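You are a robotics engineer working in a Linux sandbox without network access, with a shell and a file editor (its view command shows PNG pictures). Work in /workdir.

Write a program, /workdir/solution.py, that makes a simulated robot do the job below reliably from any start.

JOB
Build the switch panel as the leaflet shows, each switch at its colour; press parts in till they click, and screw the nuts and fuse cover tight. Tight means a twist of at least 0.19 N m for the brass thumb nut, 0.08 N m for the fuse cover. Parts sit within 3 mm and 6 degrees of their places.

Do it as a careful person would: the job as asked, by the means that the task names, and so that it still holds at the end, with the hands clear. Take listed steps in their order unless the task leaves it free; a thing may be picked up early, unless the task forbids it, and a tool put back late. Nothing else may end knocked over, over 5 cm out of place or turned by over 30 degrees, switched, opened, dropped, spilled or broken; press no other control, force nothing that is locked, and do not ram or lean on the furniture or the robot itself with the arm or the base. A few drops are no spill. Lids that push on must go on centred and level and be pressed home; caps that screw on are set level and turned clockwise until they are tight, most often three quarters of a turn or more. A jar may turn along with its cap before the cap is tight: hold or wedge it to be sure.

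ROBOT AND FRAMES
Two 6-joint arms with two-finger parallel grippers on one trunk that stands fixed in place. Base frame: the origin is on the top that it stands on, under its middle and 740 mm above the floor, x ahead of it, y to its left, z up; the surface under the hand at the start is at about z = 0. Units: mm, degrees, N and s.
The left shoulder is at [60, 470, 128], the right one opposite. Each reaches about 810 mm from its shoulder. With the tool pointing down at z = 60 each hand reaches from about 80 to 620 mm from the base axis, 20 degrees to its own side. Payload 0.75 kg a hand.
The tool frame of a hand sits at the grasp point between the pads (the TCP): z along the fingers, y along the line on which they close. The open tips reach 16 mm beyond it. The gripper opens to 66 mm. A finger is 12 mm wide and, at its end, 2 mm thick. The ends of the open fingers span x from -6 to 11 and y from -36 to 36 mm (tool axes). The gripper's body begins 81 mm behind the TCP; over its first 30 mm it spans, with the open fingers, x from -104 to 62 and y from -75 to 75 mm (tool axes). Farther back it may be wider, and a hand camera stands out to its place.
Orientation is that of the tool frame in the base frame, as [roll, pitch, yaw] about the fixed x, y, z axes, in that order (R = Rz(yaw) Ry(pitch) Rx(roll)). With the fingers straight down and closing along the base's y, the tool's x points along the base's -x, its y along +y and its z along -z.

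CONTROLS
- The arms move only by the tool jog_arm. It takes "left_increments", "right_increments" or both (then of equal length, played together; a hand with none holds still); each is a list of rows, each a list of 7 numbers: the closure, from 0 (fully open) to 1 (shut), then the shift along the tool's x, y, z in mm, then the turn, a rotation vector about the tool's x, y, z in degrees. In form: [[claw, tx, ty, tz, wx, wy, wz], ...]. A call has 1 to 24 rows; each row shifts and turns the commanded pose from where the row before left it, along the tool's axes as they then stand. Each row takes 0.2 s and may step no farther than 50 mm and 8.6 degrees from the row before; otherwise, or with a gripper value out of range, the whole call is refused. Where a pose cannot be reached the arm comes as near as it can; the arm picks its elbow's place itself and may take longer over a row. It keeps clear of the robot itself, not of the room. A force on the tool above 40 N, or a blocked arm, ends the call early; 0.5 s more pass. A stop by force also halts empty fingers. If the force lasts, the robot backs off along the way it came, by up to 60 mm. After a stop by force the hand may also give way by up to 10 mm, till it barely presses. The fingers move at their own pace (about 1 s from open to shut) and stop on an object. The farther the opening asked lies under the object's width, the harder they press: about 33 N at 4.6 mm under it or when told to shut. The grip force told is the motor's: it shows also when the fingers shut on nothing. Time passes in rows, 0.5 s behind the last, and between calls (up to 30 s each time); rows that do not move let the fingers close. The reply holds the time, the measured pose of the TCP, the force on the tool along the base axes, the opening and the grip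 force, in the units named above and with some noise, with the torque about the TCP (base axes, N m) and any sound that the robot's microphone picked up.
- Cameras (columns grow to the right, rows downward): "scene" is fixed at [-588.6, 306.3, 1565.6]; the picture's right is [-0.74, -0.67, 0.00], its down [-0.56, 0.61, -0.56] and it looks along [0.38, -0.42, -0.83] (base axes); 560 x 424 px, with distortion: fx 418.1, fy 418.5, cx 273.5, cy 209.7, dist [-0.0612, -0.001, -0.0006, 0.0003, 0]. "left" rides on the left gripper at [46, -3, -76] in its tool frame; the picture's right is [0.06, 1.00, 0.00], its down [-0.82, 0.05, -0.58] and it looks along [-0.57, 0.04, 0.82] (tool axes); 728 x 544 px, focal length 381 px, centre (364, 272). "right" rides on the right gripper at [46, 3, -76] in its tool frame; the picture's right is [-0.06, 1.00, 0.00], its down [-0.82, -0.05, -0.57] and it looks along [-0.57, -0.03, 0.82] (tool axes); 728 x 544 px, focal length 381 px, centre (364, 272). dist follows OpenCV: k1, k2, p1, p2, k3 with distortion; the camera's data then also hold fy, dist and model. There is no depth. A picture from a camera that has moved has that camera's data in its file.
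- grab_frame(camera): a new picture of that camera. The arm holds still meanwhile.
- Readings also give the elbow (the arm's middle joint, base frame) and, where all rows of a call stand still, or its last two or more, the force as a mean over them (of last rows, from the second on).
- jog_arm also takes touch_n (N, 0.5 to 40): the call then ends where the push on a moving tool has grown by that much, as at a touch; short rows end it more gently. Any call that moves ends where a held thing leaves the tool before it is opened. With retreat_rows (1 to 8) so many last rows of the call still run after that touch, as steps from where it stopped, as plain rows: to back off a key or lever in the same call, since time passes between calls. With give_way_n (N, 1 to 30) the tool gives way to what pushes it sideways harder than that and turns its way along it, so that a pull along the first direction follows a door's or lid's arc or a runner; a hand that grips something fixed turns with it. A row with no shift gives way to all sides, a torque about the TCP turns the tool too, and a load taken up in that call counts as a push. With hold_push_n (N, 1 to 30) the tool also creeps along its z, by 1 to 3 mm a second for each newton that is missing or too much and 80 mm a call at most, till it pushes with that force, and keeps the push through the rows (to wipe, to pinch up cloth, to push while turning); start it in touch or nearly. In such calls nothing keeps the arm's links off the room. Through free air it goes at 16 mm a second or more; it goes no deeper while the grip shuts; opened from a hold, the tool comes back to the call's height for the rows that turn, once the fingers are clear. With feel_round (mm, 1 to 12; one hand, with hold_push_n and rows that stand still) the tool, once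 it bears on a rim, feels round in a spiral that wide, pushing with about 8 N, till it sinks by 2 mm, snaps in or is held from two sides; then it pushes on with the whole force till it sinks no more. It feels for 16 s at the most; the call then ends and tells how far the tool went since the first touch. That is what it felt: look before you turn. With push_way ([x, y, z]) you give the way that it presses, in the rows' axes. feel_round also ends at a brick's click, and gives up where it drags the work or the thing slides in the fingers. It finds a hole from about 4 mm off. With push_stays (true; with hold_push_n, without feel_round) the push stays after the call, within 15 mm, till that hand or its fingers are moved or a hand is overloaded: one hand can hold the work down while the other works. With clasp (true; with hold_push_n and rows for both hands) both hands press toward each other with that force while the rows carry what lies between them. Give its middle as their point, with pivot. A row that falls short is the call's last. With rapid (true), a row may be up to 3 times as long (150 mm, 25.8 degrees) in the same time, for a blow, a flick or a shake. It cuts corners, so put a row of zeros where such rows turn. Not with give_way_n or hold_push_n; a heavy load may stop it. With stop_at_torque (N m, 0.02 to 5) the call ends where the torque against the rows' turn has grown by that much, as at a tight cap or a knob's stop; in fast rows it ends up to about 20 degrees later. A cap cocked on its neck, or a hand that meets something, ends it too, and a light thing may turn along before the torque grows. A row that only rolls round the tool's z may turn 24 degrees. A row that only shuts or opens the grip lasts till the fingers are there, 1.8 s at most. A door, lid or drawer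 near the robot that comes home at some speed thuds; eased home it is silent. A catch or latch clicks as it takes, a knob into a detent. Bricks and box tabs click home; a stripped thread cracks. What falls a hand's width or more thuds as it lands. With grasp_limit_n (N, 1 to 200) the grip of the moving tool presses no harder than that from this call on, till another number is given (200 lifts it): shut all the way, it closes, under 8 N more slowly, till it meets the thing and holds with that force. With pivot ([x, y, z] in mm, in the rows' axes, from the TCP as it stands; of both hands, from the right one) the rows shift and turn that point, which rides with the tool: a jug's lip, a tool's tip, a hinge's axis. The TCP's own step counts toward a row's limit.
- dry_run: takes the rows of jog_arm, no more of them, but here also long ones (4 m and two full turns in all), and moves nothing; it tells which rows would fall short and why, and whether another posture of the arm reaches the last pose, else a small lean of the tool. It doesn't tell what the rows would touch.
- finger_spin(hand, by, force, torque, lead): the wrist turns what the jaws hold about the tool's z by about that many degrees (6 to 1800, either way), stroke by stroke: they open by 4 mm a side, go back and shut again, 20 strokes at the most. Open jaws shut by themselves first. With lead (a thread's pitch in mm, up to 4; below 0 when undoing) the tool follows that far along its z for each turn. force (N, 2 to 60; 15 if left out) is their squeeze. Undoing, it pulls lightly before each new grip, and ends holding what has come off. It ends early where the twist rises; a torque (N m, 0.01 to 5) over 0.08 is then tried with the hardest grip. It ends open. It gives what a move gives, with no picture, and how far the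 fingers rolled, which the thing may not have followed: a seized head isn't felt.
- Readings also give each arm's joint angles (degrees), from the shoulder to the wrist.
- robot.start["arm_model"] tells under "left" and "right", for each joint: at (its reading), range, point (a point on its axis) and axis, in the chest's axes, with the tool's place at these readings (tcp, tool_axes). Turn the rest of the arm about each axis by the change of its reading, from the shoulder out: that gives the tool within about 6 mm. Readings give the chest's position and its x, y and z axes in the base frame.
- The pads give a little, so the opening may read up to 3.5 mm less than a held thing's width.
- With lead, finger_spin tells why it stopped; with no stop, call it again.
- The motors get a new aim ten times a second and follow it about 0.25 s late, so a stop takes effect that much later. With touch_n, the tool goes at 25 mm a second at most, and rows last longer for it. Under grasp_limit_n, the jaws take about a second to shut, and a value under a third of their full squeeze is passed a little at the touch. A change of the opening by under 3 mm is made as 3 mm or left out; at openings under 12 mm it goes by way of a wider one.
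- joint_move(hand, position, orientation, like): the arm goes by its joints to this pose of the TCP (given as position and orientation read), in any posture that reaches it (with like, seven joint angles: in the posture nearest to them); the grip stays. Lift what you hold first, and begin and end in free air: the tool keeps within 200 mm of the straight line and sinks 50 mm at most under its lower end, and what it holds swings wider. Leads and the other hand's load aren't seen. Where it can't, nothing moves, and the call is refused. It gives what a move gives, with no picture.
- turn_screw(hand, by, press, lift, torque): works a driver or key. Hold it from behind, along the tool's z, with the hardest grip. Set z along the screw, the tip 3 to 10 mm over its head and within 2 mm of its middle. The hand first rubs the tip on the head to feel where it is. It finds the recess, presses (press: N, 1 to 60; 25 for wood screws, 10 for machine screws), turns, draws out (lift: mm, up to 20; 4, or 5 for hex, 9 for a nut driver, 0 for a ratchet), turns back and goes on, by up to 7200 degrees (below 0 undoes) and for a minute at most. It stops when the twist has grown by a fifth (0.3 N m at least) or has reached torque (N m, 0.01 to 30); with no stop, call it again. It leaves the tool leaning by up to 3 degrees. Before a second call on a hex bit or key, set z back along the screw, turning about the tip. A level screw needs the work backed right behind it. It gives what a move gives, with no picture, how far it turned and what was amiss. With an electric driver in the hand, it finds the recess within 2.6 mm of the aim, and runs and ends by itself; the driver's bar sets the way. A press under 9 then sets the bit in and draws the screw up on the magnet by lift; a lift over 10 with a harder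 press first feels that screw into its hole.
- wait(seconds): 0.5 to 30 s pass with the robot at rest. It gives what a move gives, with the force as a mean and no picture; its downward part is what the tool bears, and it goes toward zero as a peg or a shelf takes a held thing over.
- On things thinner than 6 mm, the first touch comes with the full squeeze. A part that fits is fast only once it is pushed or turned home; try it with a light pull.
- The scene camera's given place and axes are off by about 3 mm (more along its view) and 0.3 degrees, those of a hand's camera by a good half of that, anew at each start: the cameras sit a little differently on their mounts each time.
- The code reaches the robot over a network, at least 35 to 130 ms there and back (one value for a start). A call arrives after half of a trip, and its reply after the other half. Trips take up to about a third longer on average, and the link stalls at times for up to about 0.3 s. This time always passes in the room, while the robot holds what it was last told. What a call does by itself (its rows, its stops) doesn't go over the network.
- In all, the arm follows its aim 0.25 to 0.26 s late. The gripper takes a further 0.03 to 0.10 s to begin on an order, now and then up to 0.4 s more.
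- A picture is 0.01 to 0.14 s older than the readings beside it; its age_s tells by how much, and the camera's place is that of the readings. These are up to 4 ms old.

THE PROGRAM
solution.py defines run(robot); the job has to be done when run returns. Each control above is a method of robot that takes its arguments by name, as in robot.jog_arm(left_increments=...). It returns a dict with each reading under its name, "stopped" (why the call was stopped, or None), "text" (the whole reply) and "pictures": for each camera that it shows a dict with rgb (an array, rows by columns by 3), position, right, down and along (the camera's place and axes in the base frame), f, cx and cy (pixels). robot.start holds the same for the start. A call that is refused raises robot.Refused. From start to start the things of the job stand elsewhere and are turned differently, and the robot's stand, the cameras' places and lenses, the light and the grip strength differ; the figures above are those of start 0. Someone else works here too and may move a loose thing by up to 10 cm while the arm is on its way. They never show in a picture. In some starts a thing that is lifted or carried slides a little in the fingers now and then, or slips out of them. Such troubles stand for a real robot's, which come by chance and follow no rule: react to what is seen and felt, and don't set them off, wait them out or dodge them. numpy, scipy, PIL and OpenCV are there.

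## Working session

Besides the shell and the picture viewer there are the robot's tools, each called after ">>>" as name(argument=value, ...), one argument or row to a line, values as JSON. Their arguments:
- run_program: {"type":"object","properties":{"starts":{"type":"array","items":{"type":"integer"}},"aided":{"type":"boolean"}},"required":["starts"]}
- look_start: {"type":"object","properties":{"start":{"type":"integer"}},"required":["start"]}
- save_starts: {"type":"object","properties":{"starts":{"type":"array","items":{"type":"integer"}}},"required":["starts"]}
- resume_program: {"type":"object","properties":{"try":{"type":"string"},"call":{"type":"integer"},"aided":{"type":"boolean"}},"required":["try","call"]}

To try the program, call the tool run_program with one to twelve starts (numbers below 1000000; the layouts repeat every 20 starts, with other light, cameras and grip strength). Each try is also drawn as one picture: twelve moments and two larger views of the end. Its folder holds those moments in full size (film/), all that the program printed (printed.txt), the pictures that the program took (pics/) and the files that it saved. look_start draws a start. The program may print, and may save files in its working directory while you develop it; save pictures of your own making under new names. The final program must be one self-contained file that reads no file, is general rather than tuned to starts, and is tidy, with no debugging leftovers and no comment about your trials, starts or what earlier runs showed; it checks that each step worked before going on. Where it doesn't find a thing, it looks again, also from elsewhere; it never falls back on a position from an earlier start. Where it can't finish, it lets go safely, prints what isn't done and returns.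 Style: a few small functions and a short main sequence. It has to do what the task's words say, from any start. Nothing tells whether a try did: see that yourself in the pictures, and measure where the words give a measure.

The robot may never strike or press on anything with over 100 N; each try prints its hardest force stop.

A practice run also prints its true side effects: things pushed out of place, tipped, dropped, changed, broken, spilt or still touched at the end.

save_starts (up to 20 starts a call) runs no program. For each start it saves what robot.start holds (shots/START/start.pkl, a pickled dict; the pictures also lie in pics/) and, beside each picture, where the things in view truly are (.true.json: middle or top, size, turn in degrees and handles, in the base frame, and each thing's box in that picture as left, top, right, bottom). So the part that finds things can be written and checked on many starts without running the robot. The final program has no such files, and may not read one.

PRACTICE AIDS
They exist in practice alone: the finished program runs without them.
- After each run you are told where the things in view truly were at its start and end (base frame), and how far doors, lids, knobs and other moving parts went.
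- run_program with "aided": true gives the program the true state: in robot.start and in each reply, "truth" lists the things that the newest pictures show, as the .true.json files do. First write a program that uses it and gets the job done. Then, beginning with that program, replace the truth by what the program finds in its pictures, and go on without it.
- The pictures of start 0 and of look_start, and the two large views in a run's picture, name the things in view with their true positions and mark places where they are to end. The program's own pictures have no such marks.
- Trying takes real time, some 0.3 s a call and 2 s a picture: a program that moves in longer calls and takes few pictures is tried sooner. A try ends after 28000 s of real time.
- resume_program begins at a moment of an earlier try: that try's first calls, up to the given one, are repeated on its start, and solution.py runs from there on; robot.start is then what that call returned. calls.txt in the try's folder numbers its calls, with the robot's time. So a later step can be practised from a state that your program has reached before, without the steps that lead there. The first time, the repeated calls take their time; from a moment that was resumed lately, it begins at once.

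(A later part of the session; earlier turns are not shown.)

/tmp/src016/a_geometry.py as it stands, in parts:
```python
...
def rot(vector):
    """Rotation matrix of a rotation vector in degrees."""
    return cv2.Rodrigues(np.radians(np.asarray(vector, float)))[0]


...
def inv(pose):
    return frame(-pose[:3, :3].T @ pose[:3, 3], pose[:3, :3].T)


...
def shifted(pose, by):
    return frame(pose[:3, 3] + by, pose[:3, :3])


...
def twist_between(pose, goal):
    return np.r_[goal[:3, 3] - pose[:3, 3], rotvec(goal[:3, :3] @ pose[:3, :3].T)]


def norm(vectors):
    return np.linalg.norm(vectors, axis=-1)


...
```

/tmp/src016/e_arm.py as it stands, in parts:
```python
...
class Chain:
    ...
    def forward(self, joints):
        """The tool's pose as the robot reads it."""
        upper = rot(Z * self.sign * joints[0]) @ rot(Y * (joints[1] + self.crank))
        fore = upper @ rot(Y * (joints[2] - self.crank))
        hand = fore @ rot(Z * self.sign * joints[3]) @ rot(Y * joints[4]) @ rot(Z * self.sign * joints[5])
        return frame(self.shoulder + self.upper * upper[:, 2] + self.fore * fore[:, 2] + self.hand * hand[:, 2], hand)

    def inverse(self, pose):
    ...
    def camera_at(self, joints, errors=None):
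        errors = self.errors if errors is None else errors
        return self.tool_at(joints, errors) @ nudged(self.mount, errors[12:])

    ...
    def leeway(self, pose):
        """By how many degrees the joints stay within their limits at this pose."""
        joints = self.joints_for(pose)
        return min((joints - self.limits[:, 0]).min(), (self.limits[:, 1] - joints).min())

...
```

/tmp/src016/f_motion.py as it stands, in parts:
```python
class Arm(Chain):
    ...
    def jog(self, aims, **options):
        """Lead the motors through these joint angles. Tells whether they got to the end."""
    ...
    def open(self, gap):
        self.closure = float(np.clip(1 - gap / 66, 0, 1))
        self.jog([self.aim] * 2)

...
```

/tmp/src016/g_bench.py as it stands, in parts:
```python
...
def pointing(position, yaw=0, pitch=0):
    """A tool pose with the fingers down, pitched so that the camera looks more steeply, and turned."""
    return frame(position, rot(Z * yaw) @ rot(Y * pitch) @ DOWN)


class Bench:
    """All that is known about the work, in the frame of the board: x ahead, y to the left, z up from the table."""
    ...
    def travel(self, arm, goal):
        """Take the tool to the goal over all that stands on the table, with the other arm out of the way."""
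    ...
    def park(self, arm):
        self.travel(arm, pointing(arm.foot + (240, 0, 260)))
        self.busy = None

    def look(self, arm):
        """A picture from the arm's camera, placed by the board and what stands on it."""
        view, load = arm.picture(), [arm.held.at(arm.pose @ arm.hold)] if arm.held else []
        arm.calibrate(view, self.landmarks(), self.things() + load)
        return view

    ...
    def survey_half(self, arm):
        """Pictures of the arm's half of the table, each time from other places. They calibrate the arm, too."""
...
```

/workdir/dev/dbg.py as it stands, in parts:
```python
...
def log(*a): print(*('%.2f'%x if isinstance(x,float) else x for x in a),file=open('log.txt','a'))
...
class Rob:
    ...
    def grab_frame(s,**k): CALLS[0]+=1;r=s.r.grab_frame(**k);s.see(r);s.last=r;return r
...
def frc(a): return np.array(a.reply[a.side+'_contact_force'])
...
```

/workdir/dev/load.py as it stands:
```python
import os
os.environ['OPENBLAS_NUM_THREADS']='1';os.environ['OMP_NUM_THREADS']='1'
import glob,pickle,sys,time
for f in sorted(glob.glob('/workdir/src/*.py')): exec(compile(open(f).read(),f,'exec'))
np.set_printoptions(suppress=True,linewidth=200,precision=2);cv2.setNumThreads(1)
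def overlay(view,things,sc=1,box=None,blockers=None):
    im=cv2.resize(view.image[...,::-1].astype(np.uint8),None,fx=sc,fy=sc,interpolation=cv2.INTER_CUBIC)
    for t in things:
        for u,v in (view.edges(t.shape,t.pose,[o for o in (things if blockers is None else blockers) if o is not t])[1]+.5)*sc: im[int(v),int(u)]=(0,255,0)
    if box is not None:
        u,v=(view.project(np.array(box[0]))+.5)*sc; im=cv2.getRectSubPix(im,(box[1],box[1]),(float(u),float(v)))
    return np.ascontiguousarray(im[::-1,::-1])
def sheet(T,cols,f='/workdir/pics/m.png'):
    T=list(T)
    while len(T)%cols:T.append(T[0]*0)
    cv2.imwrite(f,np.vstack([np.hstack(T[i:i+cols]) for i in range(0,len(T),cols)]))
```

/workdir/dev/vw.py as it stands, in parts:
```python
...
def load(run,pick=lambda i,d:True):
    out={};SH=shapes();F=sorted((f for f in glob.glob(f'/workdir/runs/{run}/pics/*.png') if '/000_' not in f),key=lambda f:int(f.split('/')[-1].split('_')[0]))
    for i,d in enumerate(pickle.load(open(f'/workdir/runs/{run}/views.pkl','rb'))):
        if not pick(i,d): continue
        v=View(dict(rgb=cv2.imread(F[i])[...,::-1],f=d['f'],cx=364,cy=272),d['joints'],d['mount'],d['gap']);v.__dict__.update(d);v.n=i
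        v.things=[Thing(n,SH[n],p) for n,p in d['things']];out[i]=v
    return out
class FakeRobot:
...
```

```bash
cd /workdir && grep look runs/016_start52/log.txt | awk '{printf "%s%s:%s/%s/%.1f ",$2,$3,$5,$7,$8}' | cut -c1-1400; python dev/vw.py 016_start52 2 1 19 20 23 26
```

```text
0l:0.90/1568/64.8 1l:0.89/1730/4.3 2l:0.90/1126/3.2 3l:0.88/1000/0.6 4l:0.89/619/0.8 5l:0.93/563/0.8 6l:0.92/834/0.5 7l:0.89/790/0.9 8l:0.85/1061/0.4 9r:0.81/1710/14.2 10r:0.83/1699/4.1 11r:0.84/1109/5.1 12r:0.85/1073/1.8 13r:0.83/644/0.5 14r:0.82/454/1.1 15r:0.81/846/1.6 16r:0.76/823/1.6 17r:0.78/1017/1.0 18r:0.88/643/0.6 19r:0.88/881/1.3 20r:0.73/470/16.0 21r:0.84/578/14.7 22r:0.85/874/15.7 23r:0.84/461/1.5 24r:0.85/520/14.3 25r:0.90/865/8.6 26r:0.82/488/7.7 27r:0.85/491/14.9 28r:0.87/885/12.7 29r:0.74/396/2.1 30r:0.83/432/11.5 31r:0.80/834/11.0 32r:0.83/411/4.1 33r:0.69/862/13.5 34r:0.68/826/1.4 35r:0.80/1749/0.8 36r:0.77/1340/1.9 37r:0.80/1700/0.5 38r:0.78/1329/1.3 39l:0.93/898/0.2 40l:0.83/889/0.4 41l:0.86/1007/0.3 42l:0.79/1021/0.7 43l:0.77/931/0.2 44l:0.86/1534/0.6 45l:0.81/1366/0.5 46l:0.92/1161/0.3 47l:0.84/747/0.5 48l:0.92/965/0.1 49l:0.80/1143/0.4 50l:0.81/1099/0.6 51l:0.86/1624/0.1 52l:0.86/1264/0.6 53l:0.89/539/0.3 54l:0.86/1147/0.2 55r:0.80/472/14.2 56r:0.78/721/11.2 57r:0.85/713/1.4 58r:0.79/655/2.0 59r:0.85/651/1.4 60r:0.77/540/1.3 61r:0.80/663/1.6 62r:0.83/650/1.4 63r:0.78/525/1.0 64r:0.81/637/1.6 65r:0.83/657/1.3 66r:0.78/524/1.0 67r:0.81/655/1.3 68r:0.84/652/1.2 69r:0.78/575/1.4 70r:0.82/617/1.2 71r:0.84/654/1.0 72r:0.80/529/1.2 73r:0.81/648/1.2 74r:0.84/648/1.1 75r:0.78/592/1.1 76r:0.80/625/1.3 77r:0.84/659/1.0 78r:0.80/558/0.9 79r:0.82/638/1.1 80r:0.84/658/
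```

View /workdir/pics/m.png

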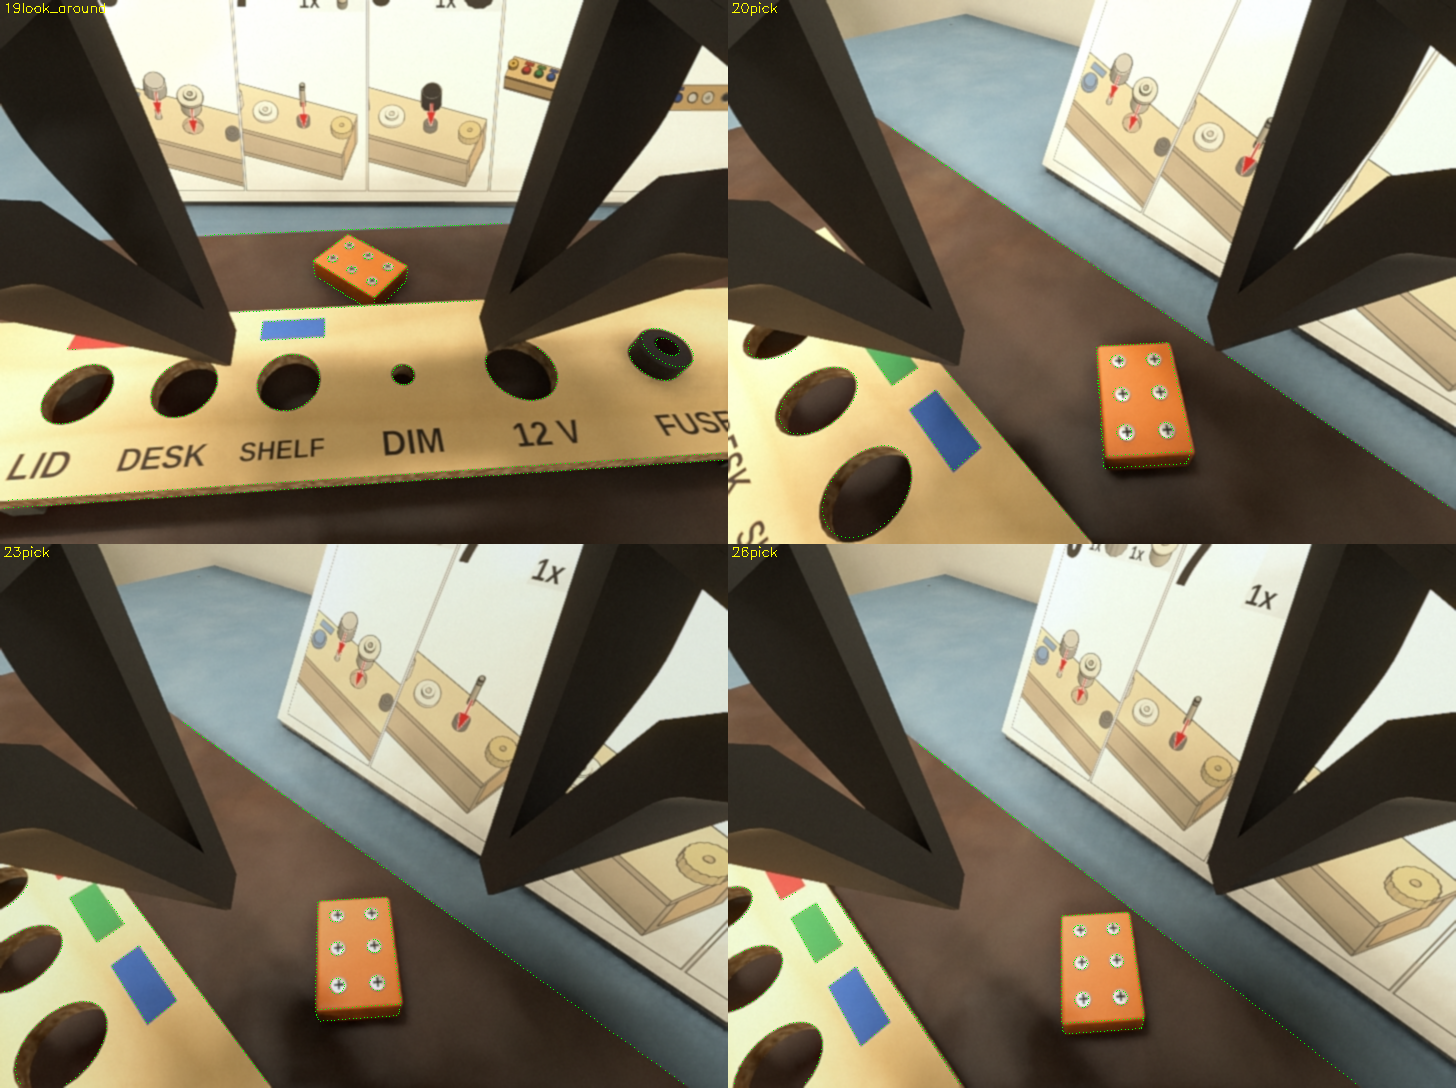

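```bash
cd /workdir && cat > /tmp/a.py <<'EOF'
exec(open('/workdir/dev/tr.py').read())
D=pickle.load(open('runs/016_start52/views.pkl','rb'))
A=Bench(FakeRobot(52)).arms[1];A.mount=D[9]['mount'];A.errors=D[19]['errors'][1];print(A.errors,A.limits.T)
for i in [17,18,19,20,21,22,23,24,26,29,32,33,35,55,56,57]:
    d=D[i];print(i,d['joints'].round(0),twist_between(A.camera_at(d['joints']),d['camera']).round(1))
EOF
python /tmp/a.py; for s in 0 42 43 44 46 48 49 51 54 57 58; do echo -n "$s: "; grep look runs/016_start$s/log.txt | awk '$2>17&&($8>2.5||$5<0.6){printf "%s%s:%s/%s/%.1f ",$2,$3,$5,$7,$8}' | cut -c1-400; echo; done
```

```text
[-385.     29.96    4.96    0.61    0.07    0.84   -3.93   -0.12   -0.05   10.07   -2.14   -1.54   -0.11    0.39   -0.63    0.08   -0.07   -0.1 ] [[-171.   -100.     19.23 -110.     10.   -171.  ]
 [ 171.     66.    174.    110.    122.    171.  ]]
17 [ 70.  18.  77. -12. 113.  -2.] [ 0.6  0.2 -0.1 -0.   0.1  0. ]
18 [ 46.  37.  65.  -8.  72. -16.] [ 0.3  0.3  0.  -0.  -0.1 -0. ]
19 [ 57.  48.  45. -19.  85.  56.] [-0.4 -0.3 -0.  -0.   0.  -0.3]
20 [ 49.  61.  20. -10.  92.   0.] [-5.5 14.9 -2.3 -0.2  0.2  1.1]
21 [ 45.  35.  67.  -7.  71. -16.] [ 0.6  0.6  0.2 -0.  -0.2 -0. ]
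22 [ 58.  60.  20. -20.  99.  70.] [-7.9 13.7 -3.5 -0.3  0.1  1.1]
23 [ 47.  60.  21. -10.  92.  -0.] [-5.2 14.9 -2.4 -0.2 -0.   1. ]
24 [ 47.  35.  68. -11.  70.   2.] [ 0.3  0.8 -0.2 -0.1 -0.2 -0.1]
26 [ 46.  62.  15. -10.  95.  -1.] [-3.3 15.9 -1.9 -0.2 -0.   0.9]
29 [45. 62. 16. -9. 95. -3.] [-2.9 12.6 -1.8 -0.1 -0.2  0.8]
32 [ 45.  60.  20. -10.  92.  -2.] [-5.1 15.2 -2.6 -0.2 -0.   0.8]
33 [ 61.  19.  94. -20.  66.  64.] [ 0.1  0.6  0.2 -0.2 -0.   0.1]
35 [ 60.  15.  94. -11.  78.  -1.] [ 0.2 -0.2  0.  -0.  -0.1  0.1]
55 [ 54.  57.  23. -10. 103. -38.] [-6.1 12.1 -2.2 -0.4  0.   0.7]
56 [ 53.  31.  57. -10.  99.   7.] [-1.5  1.1  0.3 -0.  -0.2 -0.2]
57 [ 39.  41.  45.  -1.  95. -82.] [-0.2  0.5  0.   0.   0.  -0.3]
0: 56l:0.71/202/5.9 57l:0.80/664/4.0 128r:0.59/469/1.0 

42: 
43: 64r:0.56/590/0.5 

44: 
46: 71l:0.62/850/4.6 72l:0.78/608/3.2 

48: 101l:0.58/1126/0.7 103l:0.56/1114/0.6 104l:0.86/609/5.0 113l:0.78/880/5.8 

49: 
51: 
54: 
57: 63r:0.47/603/0.7 64r:0.49/558/0.6 94l:0.59/1029/0.2 127r:0.53/298/0.4 128r:0.56/293/0.2 

58: 
```

```bash
cd /workdir && cat > /tmp/a.py <<'EOF'
exec(open('/workdir/dev/tr.py').read())
for r in sorted(glob.glob('runs/016*')):
  D=pickle.load(open(r+'/views.pkl','rb'));B=Bench(FakeRobot(int(r.split('start')[1])));n=0
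  for k,A in enumerate(B.arms):
    A.mount=next(d for d in D if d['side']==A.side)['mount'];A.errors=D[18]['errors'][k]
    for i,d in enumerate(D):
      if d['side']==A.side:
        t=twist_between(A.camera_at(d['joints']),d['camera'])
        if (d['joints'][2]<38 or norm(t[:3])>4) and not r.endswith('52') and n<7: n+=1;print(r[-7:],A.side[0],i,d['tag'],d['joints'].round(0),t.round(1),A.errors[6:12].round(0))
print(FakeRobot(12).start['arm_model']['right'])
EOF
python /tmp/a.py
```

```text
_start0 l 44 look_around [ 66.  48.  32. -12.  99.  80.] [-1.  -0.1 -0.4  0.  -0.1 -0. ] [-0. -0. -0.  2. -1. -1.]
_start0 l 56 pick [ 48.  61.  18.  -2. 103.   3.] [ 3.7  4.7 -0.  -0.  -0.1  0.6] [-0. -0. -0.  2. -1. -1.]
_start0 l 107 look_around [ 74.  59.  19.  -4. 108. -16.] [ 0.4  0.1  0.4  0.1  0.2 -0.1] [-0. -0. -0.  2. -1. -1.]
_start0 l 108 look_around [ 84.  52.  36. -12.  90.  69.] [-0.  -0.6 -0.   0.2 -0.  -0.2] [-0. -0. -0.  2. -1. -1.]
_start0 r 12 take_stock [ 46.  44.  34.  -5. 107. -11.] [-0.1  0.  -0.   0.   0.  -0.1] [-1.  0. -0.  4. -1.  1.]
_start0 r 53 set_down [54. 58. 30. -2. 73. -9.] [ 0.2 -0.3  0.2  0.  -0.  -0. ] [-1.  0. -0.  4. -1.  1.]
start42 l 29 pick [48. 53. 33.  1. 96. 19.] [-0.3  0.1  0.5  0.  -0.1 -0. ] [-0.  0. -0.  0. -2.  2.]
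start42 l 53 look_around [ 72.  42.  33.   5. 104. 117.] [-0.1 -0.3  0.3 -0.  -0.1  0. ] [-0.  0. -0.  0. -2.  2.]
start42 r 28 look_around [ 46.  54.  30.   7.  93. -64.] [-0.2 -0.1 -0.3  0.   0.  -0. ] [-0. -0. -0.  1. -0.  5.]
start42 r 105 look_around [  65.   44.   38.   -4.   95. -150.] [ 0.7 -0.1  0.2 -0.   0.1 -0.1] [-0. -0. -0.  1. -0.  5.]
start42 r 107 look_around [  65.   44.   37.   -4.   96. -150.] [ 0.6 -0.2  0.3 -0.   0.1 -0.1] [-0. -0. -0.  1. -0.  5.]
start43 l 42 look_around [ 61.  43.  37.   8. 104.  73.] [-0.7 -0.1  0.1 -0.  -0.2 -0. ] [-0. -0. -0. -2. -2.  4.]
start43 l 54 pick [ 58.  60.  21.   3. 102.   9.] [-0.4 -0.3  0.2 -0.  -0.1 -0. ] [-0. -0. -0. -2. -2.  4.]
start43 l 98 look_around [ 79.  55.  28.  -3. 100. -75.] [-0.4  0.4  0.2  0.1 -0.  -0. ] [-0. -0. -0. -2. -2.  4.]
start43 r 28 look_around [62. 52. 33. -9. 91. 63.] [ 0.2  0.2 -0.1  0.  -0.1  0.1] [-0. -0.  0.  1. -0. -1.]
start44 l 50 look_around [ 64.  48.  37.   2.  95. 137.] [ 0.   0.  -0.1 -0.1 -0.1 -0. ] [ 3. -0. -0.  1. -3.  1.]
start44 l 52 look_around [ 54.  50.  38. -11.  94.  81.] [ 0.2  0.2 -0.5 -0.  -0.1 -0. ] [ 3. -0. -0.  1. -3.  1.]
start44 l 59 look_around [ 66.  47.  34. -12. 100.  77.] [ 0.   0.  -0.1 -0.  -0.1 -0.1] [ 3. -0. -0.  1. -3.  1.]
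start44 l 71 pick [54. 55. 31. -1. 99.  7.] [ 0.   0.6 -0.2 -0.  -0.1 -0. ] [ 3. -0. -0.  1. -3.  1.]
start44 l 115 look_around [ 74.  51.  34.   3.  96. 117.] [ 0.6  0.   0.3 -0.   0.1 -0. ] [ 3. -0. -0.  1. -3.  1.]
start44 r 12 take_stock [ 45.  44.  36.  -2. 105. -11.] [ 0.4  0.4 -0.2  0.  -0.   0. ] [-1. -0.  0.  1. -0.  0.]
start44 r 70 look_around [ 45.  51.  35.   9.  92. -90.] [ 0.2 -0.6 -0.1  0.  -0.1 -0. ] [-1. -0.  0.  1. -0.  0.]
start46 l 36 look_around [ 62.  51.  30.  -8. 100. -89.] [-0.7 -0.2 -0.3 -0.   0.   0.2] [-0.  0.  0.  3. -1. -1.]
start46 l 71 pick [ 73.  63.  15.  -2. 103.  72.] [ 1.2 -2.8  2.8 -0.2 -0.4  0.2] [-0.  0.  0.  3. -1. -1.]
start46 l 118 look_around [ 67.  46.  35.   2.  98. 112.] [-2.  -1.8 -0.1 -0.  -0.1  0. ] [-0.  0.  0.  3. -1. -1.]
start46 l 120 look_around [ 67.  47.  34.   2.  97. 112.] [-2.  -1.9  0.1 -0.  -0.1 -0. ] [-0.  0.  0.  3. -1. -1.]
start46 r 46 pick [ 51.  50.  36.  -2.  95. -43.] [-0.7  0.1  0.4 -0.  -0.  -0.1] [-0. -0. -0.  2.  0.  2.]
start46 r 50 look_around [ 66.  44.  30.   2. 104. 124.] [-1.1  0.   0.3 -0.  -0.2  0.1] [-0. -0. -0.  2.  0.  2.]
start48 l 76 look_around [ 77.  42.  33.   1. 103. 137.] [-0.3 -0.4 -0.   0.  -0.1  0. ] [-1.  0. -0.  3. -1.  0.]
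start48 l 78 look_around [ 54.  49.  37.   1.  92. 143.] [ 0.1  0.2  0.   0.1 -0.1  0. ] [-1.  0. -0.  3. -1.  0.]
start49 l 53 look_around [ 67.  42.  37.   5. 100.  91.] [ 0.3  0.2 -0.2  0.  -0.1  0.1] [-5.  0.  0.  1. -0.  6.]
start49 l 65 pick [ 60.  61.  17.   1. 102.   8.] [ 0.1  0.1  0.1 -0.  -0.   0. ] [-5.  0.  0.  1. -0.  6.]
start49 r 58 look_around [ 78.  43.  29.   8. 102. 122.] [-0.8 -0.2  0.3  0.   0.  -0.1] [-2.  1.  1. -3.  1.  3.]
start51 l 59 pick [ 59.  58.  22.   3. 100.  -2.] [ 0.1 -0.   0.2 -0.   0.1 -0.1] [-1.  0.  0. -2. -1.  1.]
start51 r 52 look_around [ 80.  43.  32.   3. 101. 126.] [-0.7  0.   0.1  0.1 -0.1  0. ] [-0. -0.  0.  1.  1. -1.]
start54 l 26 line_up [64. 54. 30.  2. 95. 64.] [-0.4  0.1 -0.3  0.  -0.   0. ] [-0. -0.  0. -2.  1.  1.]
start54 l 27 line_up [65. 52. 35. -0. 91. 65.] [ 0.1 -0.1 -0.  -0.  -0.  -0. ] [-0. -0.  0. -2.  1.  1.]
start54 l 29 look_around [ 61.  53.  28.  -4.  98. -90.] [-0.3 -0.1 -0.2  0.1  0.1  0.1] [-0. -0.  0. -2.  1.  1.]
start54 l 31 look_around [ 61.  52.  29.  -4.  98. -90.] [-0.3 -0.4 -0.2  0.2  0.2  0.1] [-0. -0.  0. -2.  1.  1.]
start54 l 49 pick [ 52.  58.  16.   2. 103. -39.] [-0.8  0.6  0.6 -0.1  0.2  0.1] [-0. -0.  0. -2.  1.  1.]
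start54 l 60 pick [55. 57. 26.  2. 97. 10.] [-0.6  0.2  0.3 -0.1  0.  -0. ] [-0. -0.  0. -2.  1.  1.]
start54 r 12 take_stock [ 44.  49.  26.  -1. 112.  -9.] [-0.4 -0.3  0.1  0.   0.   0. ] [-0. -0. -0.  0. -2. -2.]
start57 l 33 look_around [ 71.  51.  29.   9.  99. 115.] [ 0.4 -0.5  0.5 -0.   0.1  0.1] [ 1. -0.  0. -4. -2.  2.]
start57 l 54 pick [ 53.  59.  21.   5. 102.   7.] [ 0.3 -0.2  0.3  0.   0.   0. ] [ 1. -0.  0. -4. -2.  2.]
start57 r 51 set_down [53. 55. 33.  3. 91. -1.] [ 0.2 -0.5  0.2  0.  -0.  -0. ] [-1.  0.  0. -3.  0. -4.]
start57 r 53 look_around [ 42.  49.  38.  14.  92. -86.] [ 0.4 -0.3  0.5  0.  -0.   0. ] [-1.  0.  0. -3.  0. -4.]
start57 r 70 look_around [ 69.  51.  33.   6.  85. -16.] [ 1.2  0.8  0.9 -0.   0.1  0.2] [-1.  0.  0. -3.  0. -4.]
start58 l 97 look_around [86. 49. 37. -4. 97. -3.] [-0.1  0.3 -0.6 -0.1  0.1  0. ] [ 1. -0.  0.  3.  2. -2.]
start58 l 98 look_around [ 83.  53.  28.   9.  80. 145.] [ 0.2  0.4 -0.5  0.1 -0.1  0. ] [ 1. -0.  0.  3.  2. -2.]
{'at': [30.06, 4.87, 0.0, 82.8, -0.13, 93.64, 29.89], 'range': [[-175.0, 175.0], [-104.0, 70.0], [0.0, 0.0], [2.0, 178.0], [-175.0, 175.0], [-105.0, 126.0], [-175.0, 175.0]], 'point': [[60.0, -470.0, -48.0], [60.0, -470.0, 0.0], [60.0, -470.0, 0.0], [133.4, -427.5, 293.9], [306.3, -327.4, 302.1], [392.8, -277.4, 306.1], [390.8, -278.8, 201.4]], 'axis': [[0.0, 0.0, 1.0], [-0.501, 0.8655, 0.0], [0.0, 0.0, 0.0], [-0.501, 0.8655, 0.0], [0.8648, 0.5005, 0.0407], [-0.5009, 0.8655, -0.0022], [-0.0186, -0.0133, -0.9997]], 'slides': [False, False, False, False, False, False, False], 'tcp': [389.2, -280.0, 106.4], 'tool_axes': [[-0.9998, -0.002, 0.0179], [-0.0022, 0.9999, -0.0133], [-0.0178, -0.0133, -0.9998]]}
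```

```bash
cd /workdir && cat > dev/x8.py <<'EOF'

def _run(robot):
    B=Bench(robot)
    for a in B.arms: B.park(a)
    A=B.arms[1];B.survey_half(A);E,Dd=A.errors.copy(),A.doubt.copy();log(E)
    for r in list(range(500,640,15))+[590,560,530]:
        P=pointing(A.foot+rot(Z*47)@(r,0,0)+Z*110,47,-10)
        if A.leeway(P)<-3: continue
        B.travel(A,P);rep=A.reply;q=A.joints
        for k in range(2):
            v=B.look(A);A.errors,A.doubt=E.copy(),Dd.copy()
            log('R',r,np.delete(rep['right_joint angles'],2),q,'pic-read',norm(v.joints-q),twist_between(A.camera_at(v.joints),v.camera),frc(A),rep['chest position'])
            if r<570: break
            A.jog([A.aim]*5);rep=A.reply;q=A.joints
EOF
./mk dev/x8.py
```

```text
(no output)
```

>>> run_program(
  starts=[52],
  aided=true,
)

```text
start 52: the program ran to its end; ended at 108 s after 60 calls; force stops 0; side effects: none; picture: runs/017_start52/film.png
truly, at the start (base frame, mm): led driver middle [242.0, 109.0, 22.0], turned 96.0 degrees; dimmer unit middle [382.0, 140.0, 41.0], turned -166.0 degrees; plywood fascia middle [420.0, -40.0, 37.0], turned -90.0 degrees; fuse middle [260.0, -308.0, 35.0], turned -90.0 degrees; terminal block middle [490.0, -34.0, 21.0], turned 137.0 degrees; brass thumb nut middle [218.0, -280.0, 22.0], turned 166.0 degrees; brass thumb nut middle [215.0, -120.0, 22.0], turned 95.0 degrees; red snap-in switch middle [310.0, 175.0, 31.0], turned -90.0 degrees; green snap-in switch middle [310.0, 275.0, 31.0], turned -90.0 degrees; blue snap-in switch middle [310.0, 225.0, 31.0], turned -90.0 degrees; round outlet middle [260.0, -255.0, 33.0], turned -90.0 degrees; dimmer knob middle [363.0, -413.0, 13.0], turned -23.0 degrees; fuse cover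 middle [294.0, -398.0, 25.0], turned 8.0 degrees; panel housing middle [305.0, -40.0, 42.0], turned -90.0 degrees; switch panel board middle [370.0, -40.0, 19.0], turned -90.0 degrees; switch panel leaflet middle [664.0, -89.0, 133.0], turned -94.0 degrees
truly, at the end (base frame, mm): led driver middle [242.0, 109.0, 22.0], turned 96.0 degrees; dimmer unit middle [382.0, 140.0, 41.0], turned -166.0 degrees; plywood fascia middle [420.0, -40.0, 37.0], turned -90.0 degrees; terminal block middle [490.0, -34.0, 21.0], turned 137.0 degrees; brass thumb nut middle [218.0, -280.0, 22.0], turned 166.0 degrees; brass thumb nut middle [215.0, -120.0, 22.0], turned 95.0 degrees; red snap-in switch middle [310.0, 175.0, 31.0], turned -90.0 degrees; green snap-in switch middle [310.0, 275.0, 31.0], turned -90.0 degrees; blue snap-in switch middle [310.0, 225.0, 31.0], turned -90.0 degrees; round outlet middle [260.0, -255.0, 33.0], turned -90.0 degrees; fuse cover middle [294.0, -398.0, 25.0], turned 8.0 degrees; switch panel board middle [370.0, -40.0, 19.0], turned -90.0 degrees; panel housing middle [305.0, -40.0, 42.0], turned -90.0 degrees; switch panel leaflet middle [664.0, -89.0, 133.0], turned -94.0 degrees
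```

```bash
cd /workdir && ./lg 017_start52 | grep -v "^ look" | cut -c1-200
```

```text
['stopped', 'text', 'taken', 'truth', 'pictures']
[-398.3 27.5 3. 0.5 0.2 2.6 -5.6 -0.4 0. 10.1 -2.1 -1.6 -0.2 0.3 -1. -0. -0.1 -0.1]
R 500 [49.7 24. 80.8 -10.6 68. 2.] [49.6 24. 80.8 -10.6 68. 2.] pic-read 0.54 [0. 0.3 0.3 0. -0.1 0.1] [-0.5 -0.1 0.] [0.1, 0.0, 128.0]
R 515 [50.7 27.2 75.2 -10.7 70.4 1.9] [50.8 27.2 75.2 -10.7 70.3 2.] pic-read 0.15 [0. -0.1 -0.1 -0. -0.1 -0.1] [-1.4 -2.4 -0.1] [0.1, 0.0, 128.0]
R 530 [50.4 30.4 70.1 -10.7 72.1 1.6] [50.4 30.4 70.2 -10.7 72. 1.7] pic-read 0.18 [0.1 -0.4 -0.2 -0.1 -0.1 -0.1] [-2.6 -3. 0.1] [0.1, 0.0, 128.0]
R 545 [50.4 33.6 64.9 -10.7 74.2 2.2] [50.4 33.6 65. -10.7 74.2 2.3] pic-read 0.15 [-0.2 -0.5 -0.2 -0. -0.1 -0.1] [-2.8 -3.2 0.4] [0.1, 0.0, 128.0]
R 560 [50.3 37.3 58.5 -10.6 76.9 2.1] [50.3 37.3 58.6 -10.5 76.8 2.1] pic-read 0.26 [-0.1 -0.2 -0.4 -0. -0.1 -0.2] [-3.2 -3.1 0.1] [0.1, 0.0, 128.0]
R 575 [50.3 41.2 51.6 -10.5 79.9 1.6] [50.3 41.2 51.5 -10.4 79.9 1.6] pic-read 0.46 [-0.3 -0.6 -0.3 -0. -0.1 -0.2] [-4.4 -3.3 -1.1] [0.1, 0.0, 128.0]
R 575 [50.3 41.2 51.6 -10.5 79.9 1.6] [50.3 41.2 51.5 -10.4 79.9 1.6] pic-read 0.46 [-0.3 -0.6 -0.3 -0. -0.1 -0.2] [-2.8 -3.5 -0.6] [0.1, 0.0, 128.0]
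R 590 [50.1 46.7 41.3 -10.7 84.9 1.7] [50.1 46.6 41.6 -10.7 84.7 1.8] pic-read 0.13 [-0.7 -0.7 -0.6 0. -0. -0.3] [-3.7 -4.7 -0.9] [0.1, 0.0, 128.0]
R 590 [50.1 46.7 41.4 -10.7 84.9 1.7] [50.1 46.6 41.6 -10.7 84.7 1.8] pic-read 0.13 [-0.7 -0.7 -0.6 0. -0. -0.3] [-3.6 -3.1 -1.] [0.1, 0.0, 128.0]
R 605 [50.3 53.9 27.8 -10.5 91.5 1.8] [50.3 53.6 28.3 -10.6 91.2 1.9] pic-read 0.56 [-4.5 7.7 -1.9 -0.2 0. 0.2] [-2.6 -5.2 -1.7] [0.1, 0.0, 128.0]
R 605 [50.3 53.9 27.7 -10.5 91.5 1.8] [50.3 53.6 28.3 -10.6 91.2 1.9] pic-read 0.56 [-4.5 7.7 -1.9 -0.2 0. 0.2] [-2.5 -4.8 -1.4] [0.1, 0.0, 128.0]
R 590 [50.2 46.7 42.2 -10.6 84. 1.6] [50.2 46.7 42.2 -10.6 83.9 1.6] pic-read 0.11 [-0.4 -0.7 -0.2 0. -0.1 -0.3] [3.7 5.2 0.3] [0.1, 0.0, 128.0]
R 590 [50.2 46.8 42.1 -10.6 84. 1.6] [50.2 46.8 42.1 -10.6 83.9 1.6] pic-read 0.24 [-0.4 -0.7 -0.2 0. -0.1 -0.3] [1.9 3.8 0.4] [0.1, 0.0, 128.0]
R 560 [50.2 37.1 58.9 -10.6 76.8 2.3] [50.2 37.1 58.9 -10.6 76.8 2.4] pic-read 0.27 [-0. -0.3 0. 0. -0.2 -0.1] [3.4 3.1 0.6] [0.1, 0.0, 128.0]
R 530 [50.3 30.3 69.9 -10.5 72.4 1.6] [50.3 30.2 70.1 -10.5 72.2 1.7] pic-read 0.17 [-0.2 -0.3 0.3 -0. -0.1 -0.1] [2.6 3. 0.1] [0.1, 0.0, 128.0]
END calls 60 cpu 6
```

```bash
cd /workdir && cat > /tmp/a.py <<'EOF'
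exec(open('/workdir/dev/tr.py').read())
for run,I in (('016_start52',[9,10,12,14,16,17,18,19,20,22,26,29,55,57]),('017_start52',range(9,20,2))):
  D=pickle.load(open(f'runs/{run}/views.pkl','rb'))
  A=Bench(FakeRobot(52)).arms[1];A.mount=D[9]['mount']
  for i in I:
    d=D[i];T=shifted(d['camera']@inv(A.mount),np.array([370,-40,0]));print(i,d['joints'].round(0),twist_between(A.forward(d['joints']),T).round(1),(A.inverse(T)-d['joints']).round(1))
EOF
python /tmp/a.py
```

```text
9 [ 50.   8.  78.   6. 109.  21.] [-12.1   5.1   8.9   9.5   6.1  -1. ] [-3.6 -2.9  3.  10.3 -2.7 -2.4]
10 [ 49.   9.  96. -11.  78. -32.] [-13.4   3.3   0.8   8.8   5.9  -3.7] [-3.5 -2.8  2.9 10.5 -2.8 -2.3]
12 [ 44.  36.  51. -11. 101. -12.] [-7.9 -0.3  0.3  9.6  5.4 -0.7] [-3.6 -3.9  5.8 10.6 -4.6 -1.9]
14 [ 24.  12.  80.  -5. 104.  23.] [-5.7  5.9  0.6 11.1  1.9 -1.7] [-4.3 -2.3  2.6 10.3 -2.7 -3. ]
16 [ 57. -13. 110. -21. 108. -25.] [-22.5   3.5  -9.8   8.1   8.   -1.9] [-3.4 -2.9  2.  10.3 -2.1 -2.2]
17 [ 70.  18.  77. -12. 113.  -2.] [-17.3  -1.   -2.7   6.6   9.3  -2.1] [-2.8 -3.1  3.5 10.5 -3.2 -1.4]
18 [ 46.  37.  65.  -8.  72. -16.] [-5.5 -1.9  5.2  9.1  5.1 -3.3] [-3.4 -3.4  4.9 10.5 -4.4 -2.1]
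19 [ 57.  48.  45. -19.  85.  56.] [-8.1 -4.6 -1.5  7.7  7.1 -1.6] [-3.1 -4.7  7.4 10.3 -5.4 -0.9]
20 [ 49.  61.  20. -10.  92.   0.] [-11.2  12.3   1.7   8.5   5.9   1.5] [-1.8 -5.3  9.7 10.4 -6.9 -1.5]
22 [ 58.  60.  20. -20.  99.  70.] [-13.2  10.8  -5.7   7.    7.4   1.9] [-1.7 -4.6  8.4 10.4 -6.1 -0.6]
26 [ 46.  62.  15. -10.  95.  -1.] [-8.1 12.9  2.3  8.7  5.2  1.8] [-1.9 -5.7 10.5 10.3 -7.5 -1.3]
29 [45. 62. 16. -9. 95. -3.] [-7.2  9.5  2.7  8.9  4.8  1.6] [-2.2 -7.3 13.7 10.3 -9.2 -1.6]
55 [ 54.  57.  23. -10. 103. -38.] [-13.    9.3   0.5   8.1   6.6   1.2] [-1.9 -5.7 10.3 10.3 -7.2 -1.1]
57 [ 39.  41.  45.  -1.  95. -82.] [-5.3 -0.4  7.8 10.2  4.2 -1.2] [-3.7 -4.4  6.9 10.7 -5.1 -2.4]
9 [ 50.  24.  81. -11.  68.   2.] [-8.1 -0.9  3.7  8.6  5.7 -3.6] [-3.3 -2.9  3.6 10.6 -3.4 -2.3]
11 [ 50.  30.  70. -11.  72.   2.] [-7.2 -2.2  3.6  8.6  5.8 -3.1] [-3.3 -3.2  4.4 10.5 -3.9 -2. ]
13 [ 50.  37.  59. -11.  77.   2.] [-6.6 -2.3  3.6  8.7  5.9 -2.3] [-3.3 -3.7  5.3 10.5 -4.5 -1.8]
15 [ 50.  41.  52. -11.  80.   2.] [-6.3 -2.9  3.9  8.7  5.9 -1.8] [-3.3 -4.1  6.3 10.5 -5.  -1.8]
17 [ 50.  47.  42. -11.  85.   2.] [-6.2 -3.1  3.5  8.8  5.9 -1.1] [-3.3 -5.   8.1 10.5 -5.9 -1.6]
19 [ 50.  54.  28. -11.  91.   2.] [-9.7  5.4  2.3  8.4  6.   0.5] [-2.4 -5.3  9.4 10.3 -6.6 -1.2]
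```

```bash
cd /workdir; ./lg 016_start44 | grep -v "^ look" | cut -c1-150 | sed -n 3,19p;  ./lg 016_start48 | sed -n 22,34p | cut -c1-80; sed -n 54,80p runs/016_start48/calls.txt | awk '{printf "%s:%s ",$1,$2}'; python dev/vw.py 016_start48 2 1 19 21
```

```text
== terminal block call 46 cpu 57
 seen True [-171.8 -355.1 8.8] tilt 30 yaw 1 proud inf TRUE [-174. -355.] z-1.0 t29
 move right pitch -10 final [-65. -64. 21.] tilt 0 yaw 180
 RECOVER call 73 <run_path>.Trouble: the right hand does not hold it ['install', 'advance', 'pick', 'check_grip']
== terminal block call 77 cpu 61
 seen True [-171.6 -355.3 9.] tilt 30 yaw 1 proud inf TRUE [-174. -355.] z-1.0 t29
 move right pitch -10 final [-65. -64. 21.] tilt 0 yaw 180
 RECOVER call 104 <run_path>.Trouble: the right hand does not hold it ['install', 'advance', 'pick', 'check_grip']
== terminal block call 108 cpu 63
 seen True [-171.6 -354.8 8.8] tilt 30 yaw 0 proud inf TRUE [-174. -354.] z-1.0 t29
 move right pitch -10 final [-65. -64. 21.] tilt 0 yaw 180
 RECOVER call 135 <run_path>.Trouble: the right hand does not hold it ['install', 'advance', 'pick', 'check_grip']
== terminal block call 139 cpu 66
 seen True [-172.3 -339.6 8.6] tilt 29 yaw 0 proud inf TRUE [-175. -339.] z-1.0 t29
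 move right pitch -10 final [-65. -64. 21.] tilt 0 yaw 180
 picked gap 24.80 hold [-0.4 0. 0.3 -0.1 0. 0.1]
 load 1.32 [-0.7 0.6 -0.1 -0.2 0.9 -0.2] gap 24.80
 look 18 r q 0.81 n 265 0.67
 look 19 r q 0.91 n 313 0.39
 look 20 r q 0.77 n 194 0.37
 seen True [-161.4 -342.6 14.3] tilt 41 yaw 41 proud inf TRUE [-164. -342.] z-1.
 move right pitch -20 final [-65. -64. 21.] tilt 0 yaw 180
 look 21 r q 0.87 n 151 0.50
 RECOVER call 78 <run_path>.Trouble: the right hand does not hold it ['install',
== terminal block call 82 cpu 59
 look 22 r q 0.81 n 255 0.44
 look 23 r q 0.91 n 314 0.30
 look 24 r q 0.69 n 187 0.22
 seen True [-161.4 -342.6 14.2] tilt 41 yaw 41 proud inf TRUE [-164. -342.] z-1.
 move right pitch -20 final [-65. -64. 21.] tilt 0 yaw 180
54:184.4 55:186.0 56:186.1 57:191.7 58:197.1 59:199.2 60:199.3 61:205.9 62:208.3 63:208.4 64:209.8 65:211.4 66:212.2 67:213.2 68:214.2 69:215.2 70:216.2 71:217.2 72:218.6 73:219.6 74:221.0 75:222.4 76:223.8 77:225.2 78:226.8 79:228.0 80:229.2 
```

View /workdir/pics/m.png

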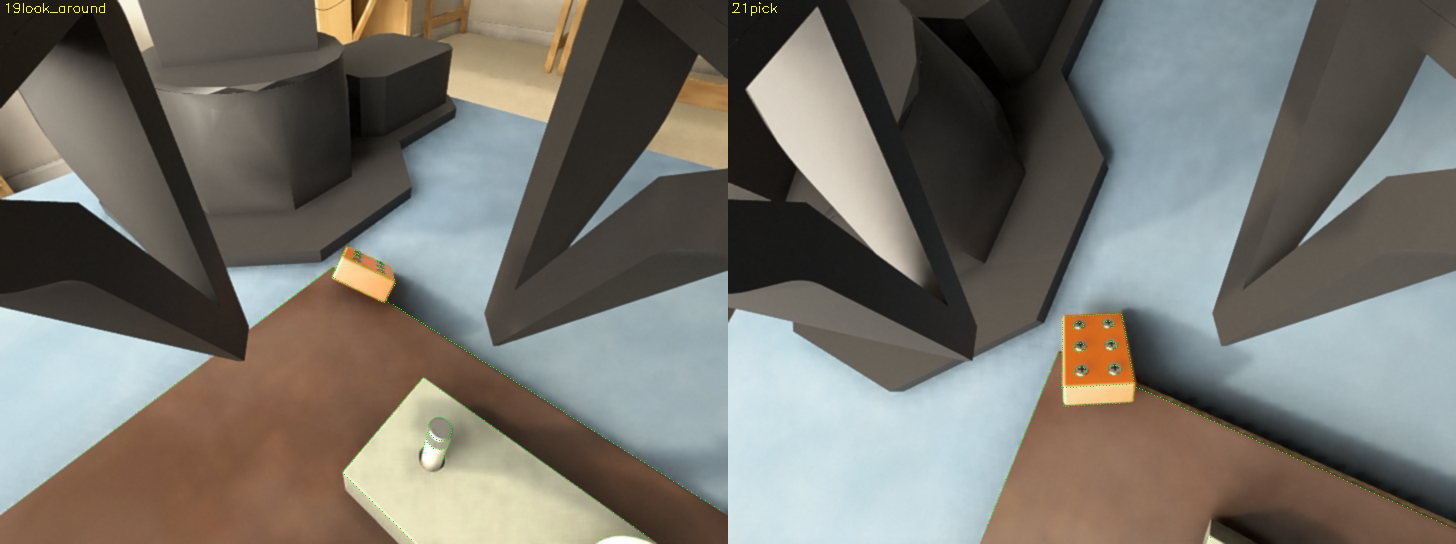

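```bash
cd /workdir && cat > solution.py <<'EOF'
def run(robot):
    print('\n'.join(l for l in robot.start['text'].split('\n') if not l.startswith(('left','chest'))))
    robot.grab_frame(camera='right')
    print(robot.dry_run(right_increments=[[0.4,0,0,3,0,0,0]]*4)['text'])
EOF
```

```text
(no output)
```

>>> resume_program(
  try="016_start48",
  call=77,
)

```text
start 48: the program ran to its end; ended at 225 s after 2 calls; force stops 0; side effects: none; picture: runs/018_start48/film.png
truly, at the start (base frame, mm): led driver middle [331.0, 337.0, 22.0], turned -80.0 degrees; dimmer unit middle [395.0, 238.0, 41.0], turned -127.0 degrees; plywood fascia middle [320.0, 10.0, 37.0], turned -90.0 degrees; terminal block middle [106.0, -332.0, 19.0], turned -64.0 degrees; brass thumb nut middle [396.0, 58.0, 22.0], turned -15.0 degrees; brass thumb nut middle [116.0, -3.0, 22.0], turned -30.0 degrees; red snap-in switch middle [210.0, 225.0, 31.0], turned -90.0 degrees; green snap-in switch middle [210.0, 325.0, 31.0], turned -90.0 degrees; blue snap-in switch middle [210.0, 275.0, 31.0], turned -90.0 degrees; round outlet middle [160.0, -205.0, 33.0], turned -90.0 degrees; dimmer knob middle [358.0, -257.0, 23.0], turned 38.0 degrees; fuse cover middle [368.0, -170.0, 25.0], turned -148.0 degrees; switch panel board middle [270.0, 10.0, 19.0], turned -90.0 degrees; panel housing middle [205.0, 10.0, 42.0], turned -90.0 degrees; switch panel leaflet middle [557.0, 44.0, 133.0], turned -91.0 degrees
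truly, at the end (base frame, mm): led driver middle [331.0, 337.0, 22.0], turned -80.0 degrees; dimmer unit middle [395.0, 238.0, 41.0], turned -127.0 degrees; plywood fascia middle [320.0, 10.0, 37.0], turned -90.0 degrees; terminal block middle [106.0, -332.0, 19.0], turned -64.0 degrees; brass thumb nut middle [116.0, -3.0, 22.0], turned -30.0 degrees; red snap-in switch middle [210.0, 225.0, 31.0], turned -90.0 degrees; green snap-in switch middle [210.0, 325.0, 31.0], turned -90.0 degrees; blue snap-in switch middle [210.0, 275.0, 31.0], turned -90.0 degrees; round outlet middle [160.0, -205.0, 33.0], turned -90.0 degrees; fuse cover middle [368.0, -170.0, 25.0], turned -148.0 degrees; panel housing middle [205.0, 10.0, 42.0], turned -90.0 degrees; switch panel board middle [270.0, 10.0, 19.0], turned -90.0 degrees
t: 225.2
right_position: [88.2, -323.0, 40.9]
right_orientation: [159.9, -16.4, 34.8]
right_contact_force: [-0.4, 2.0, 1.0]
right_moment: [-0.08, -0.01, 0.0]
right_finger_gap: 37.8
right_gripper_force: 0.0
right_joint angles: [107.5, -17.0, 0.0, 151.9, -23.6, 62.7, -90.2]
right_elbow: [69.0, -499.0, 431.8]
right joints allow a turn about the tool's z of: [0.0, -80.0]
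right hand would fall short: row 2, 3, 4 (row 2: the arm would meet the robot's body; short by 3.0 mm and 0.0 degrees; no clear posture reaches the last pose from here; it does with the tool turned by [-12.0, -8.0, -4.0] degrees about the base axes)
```

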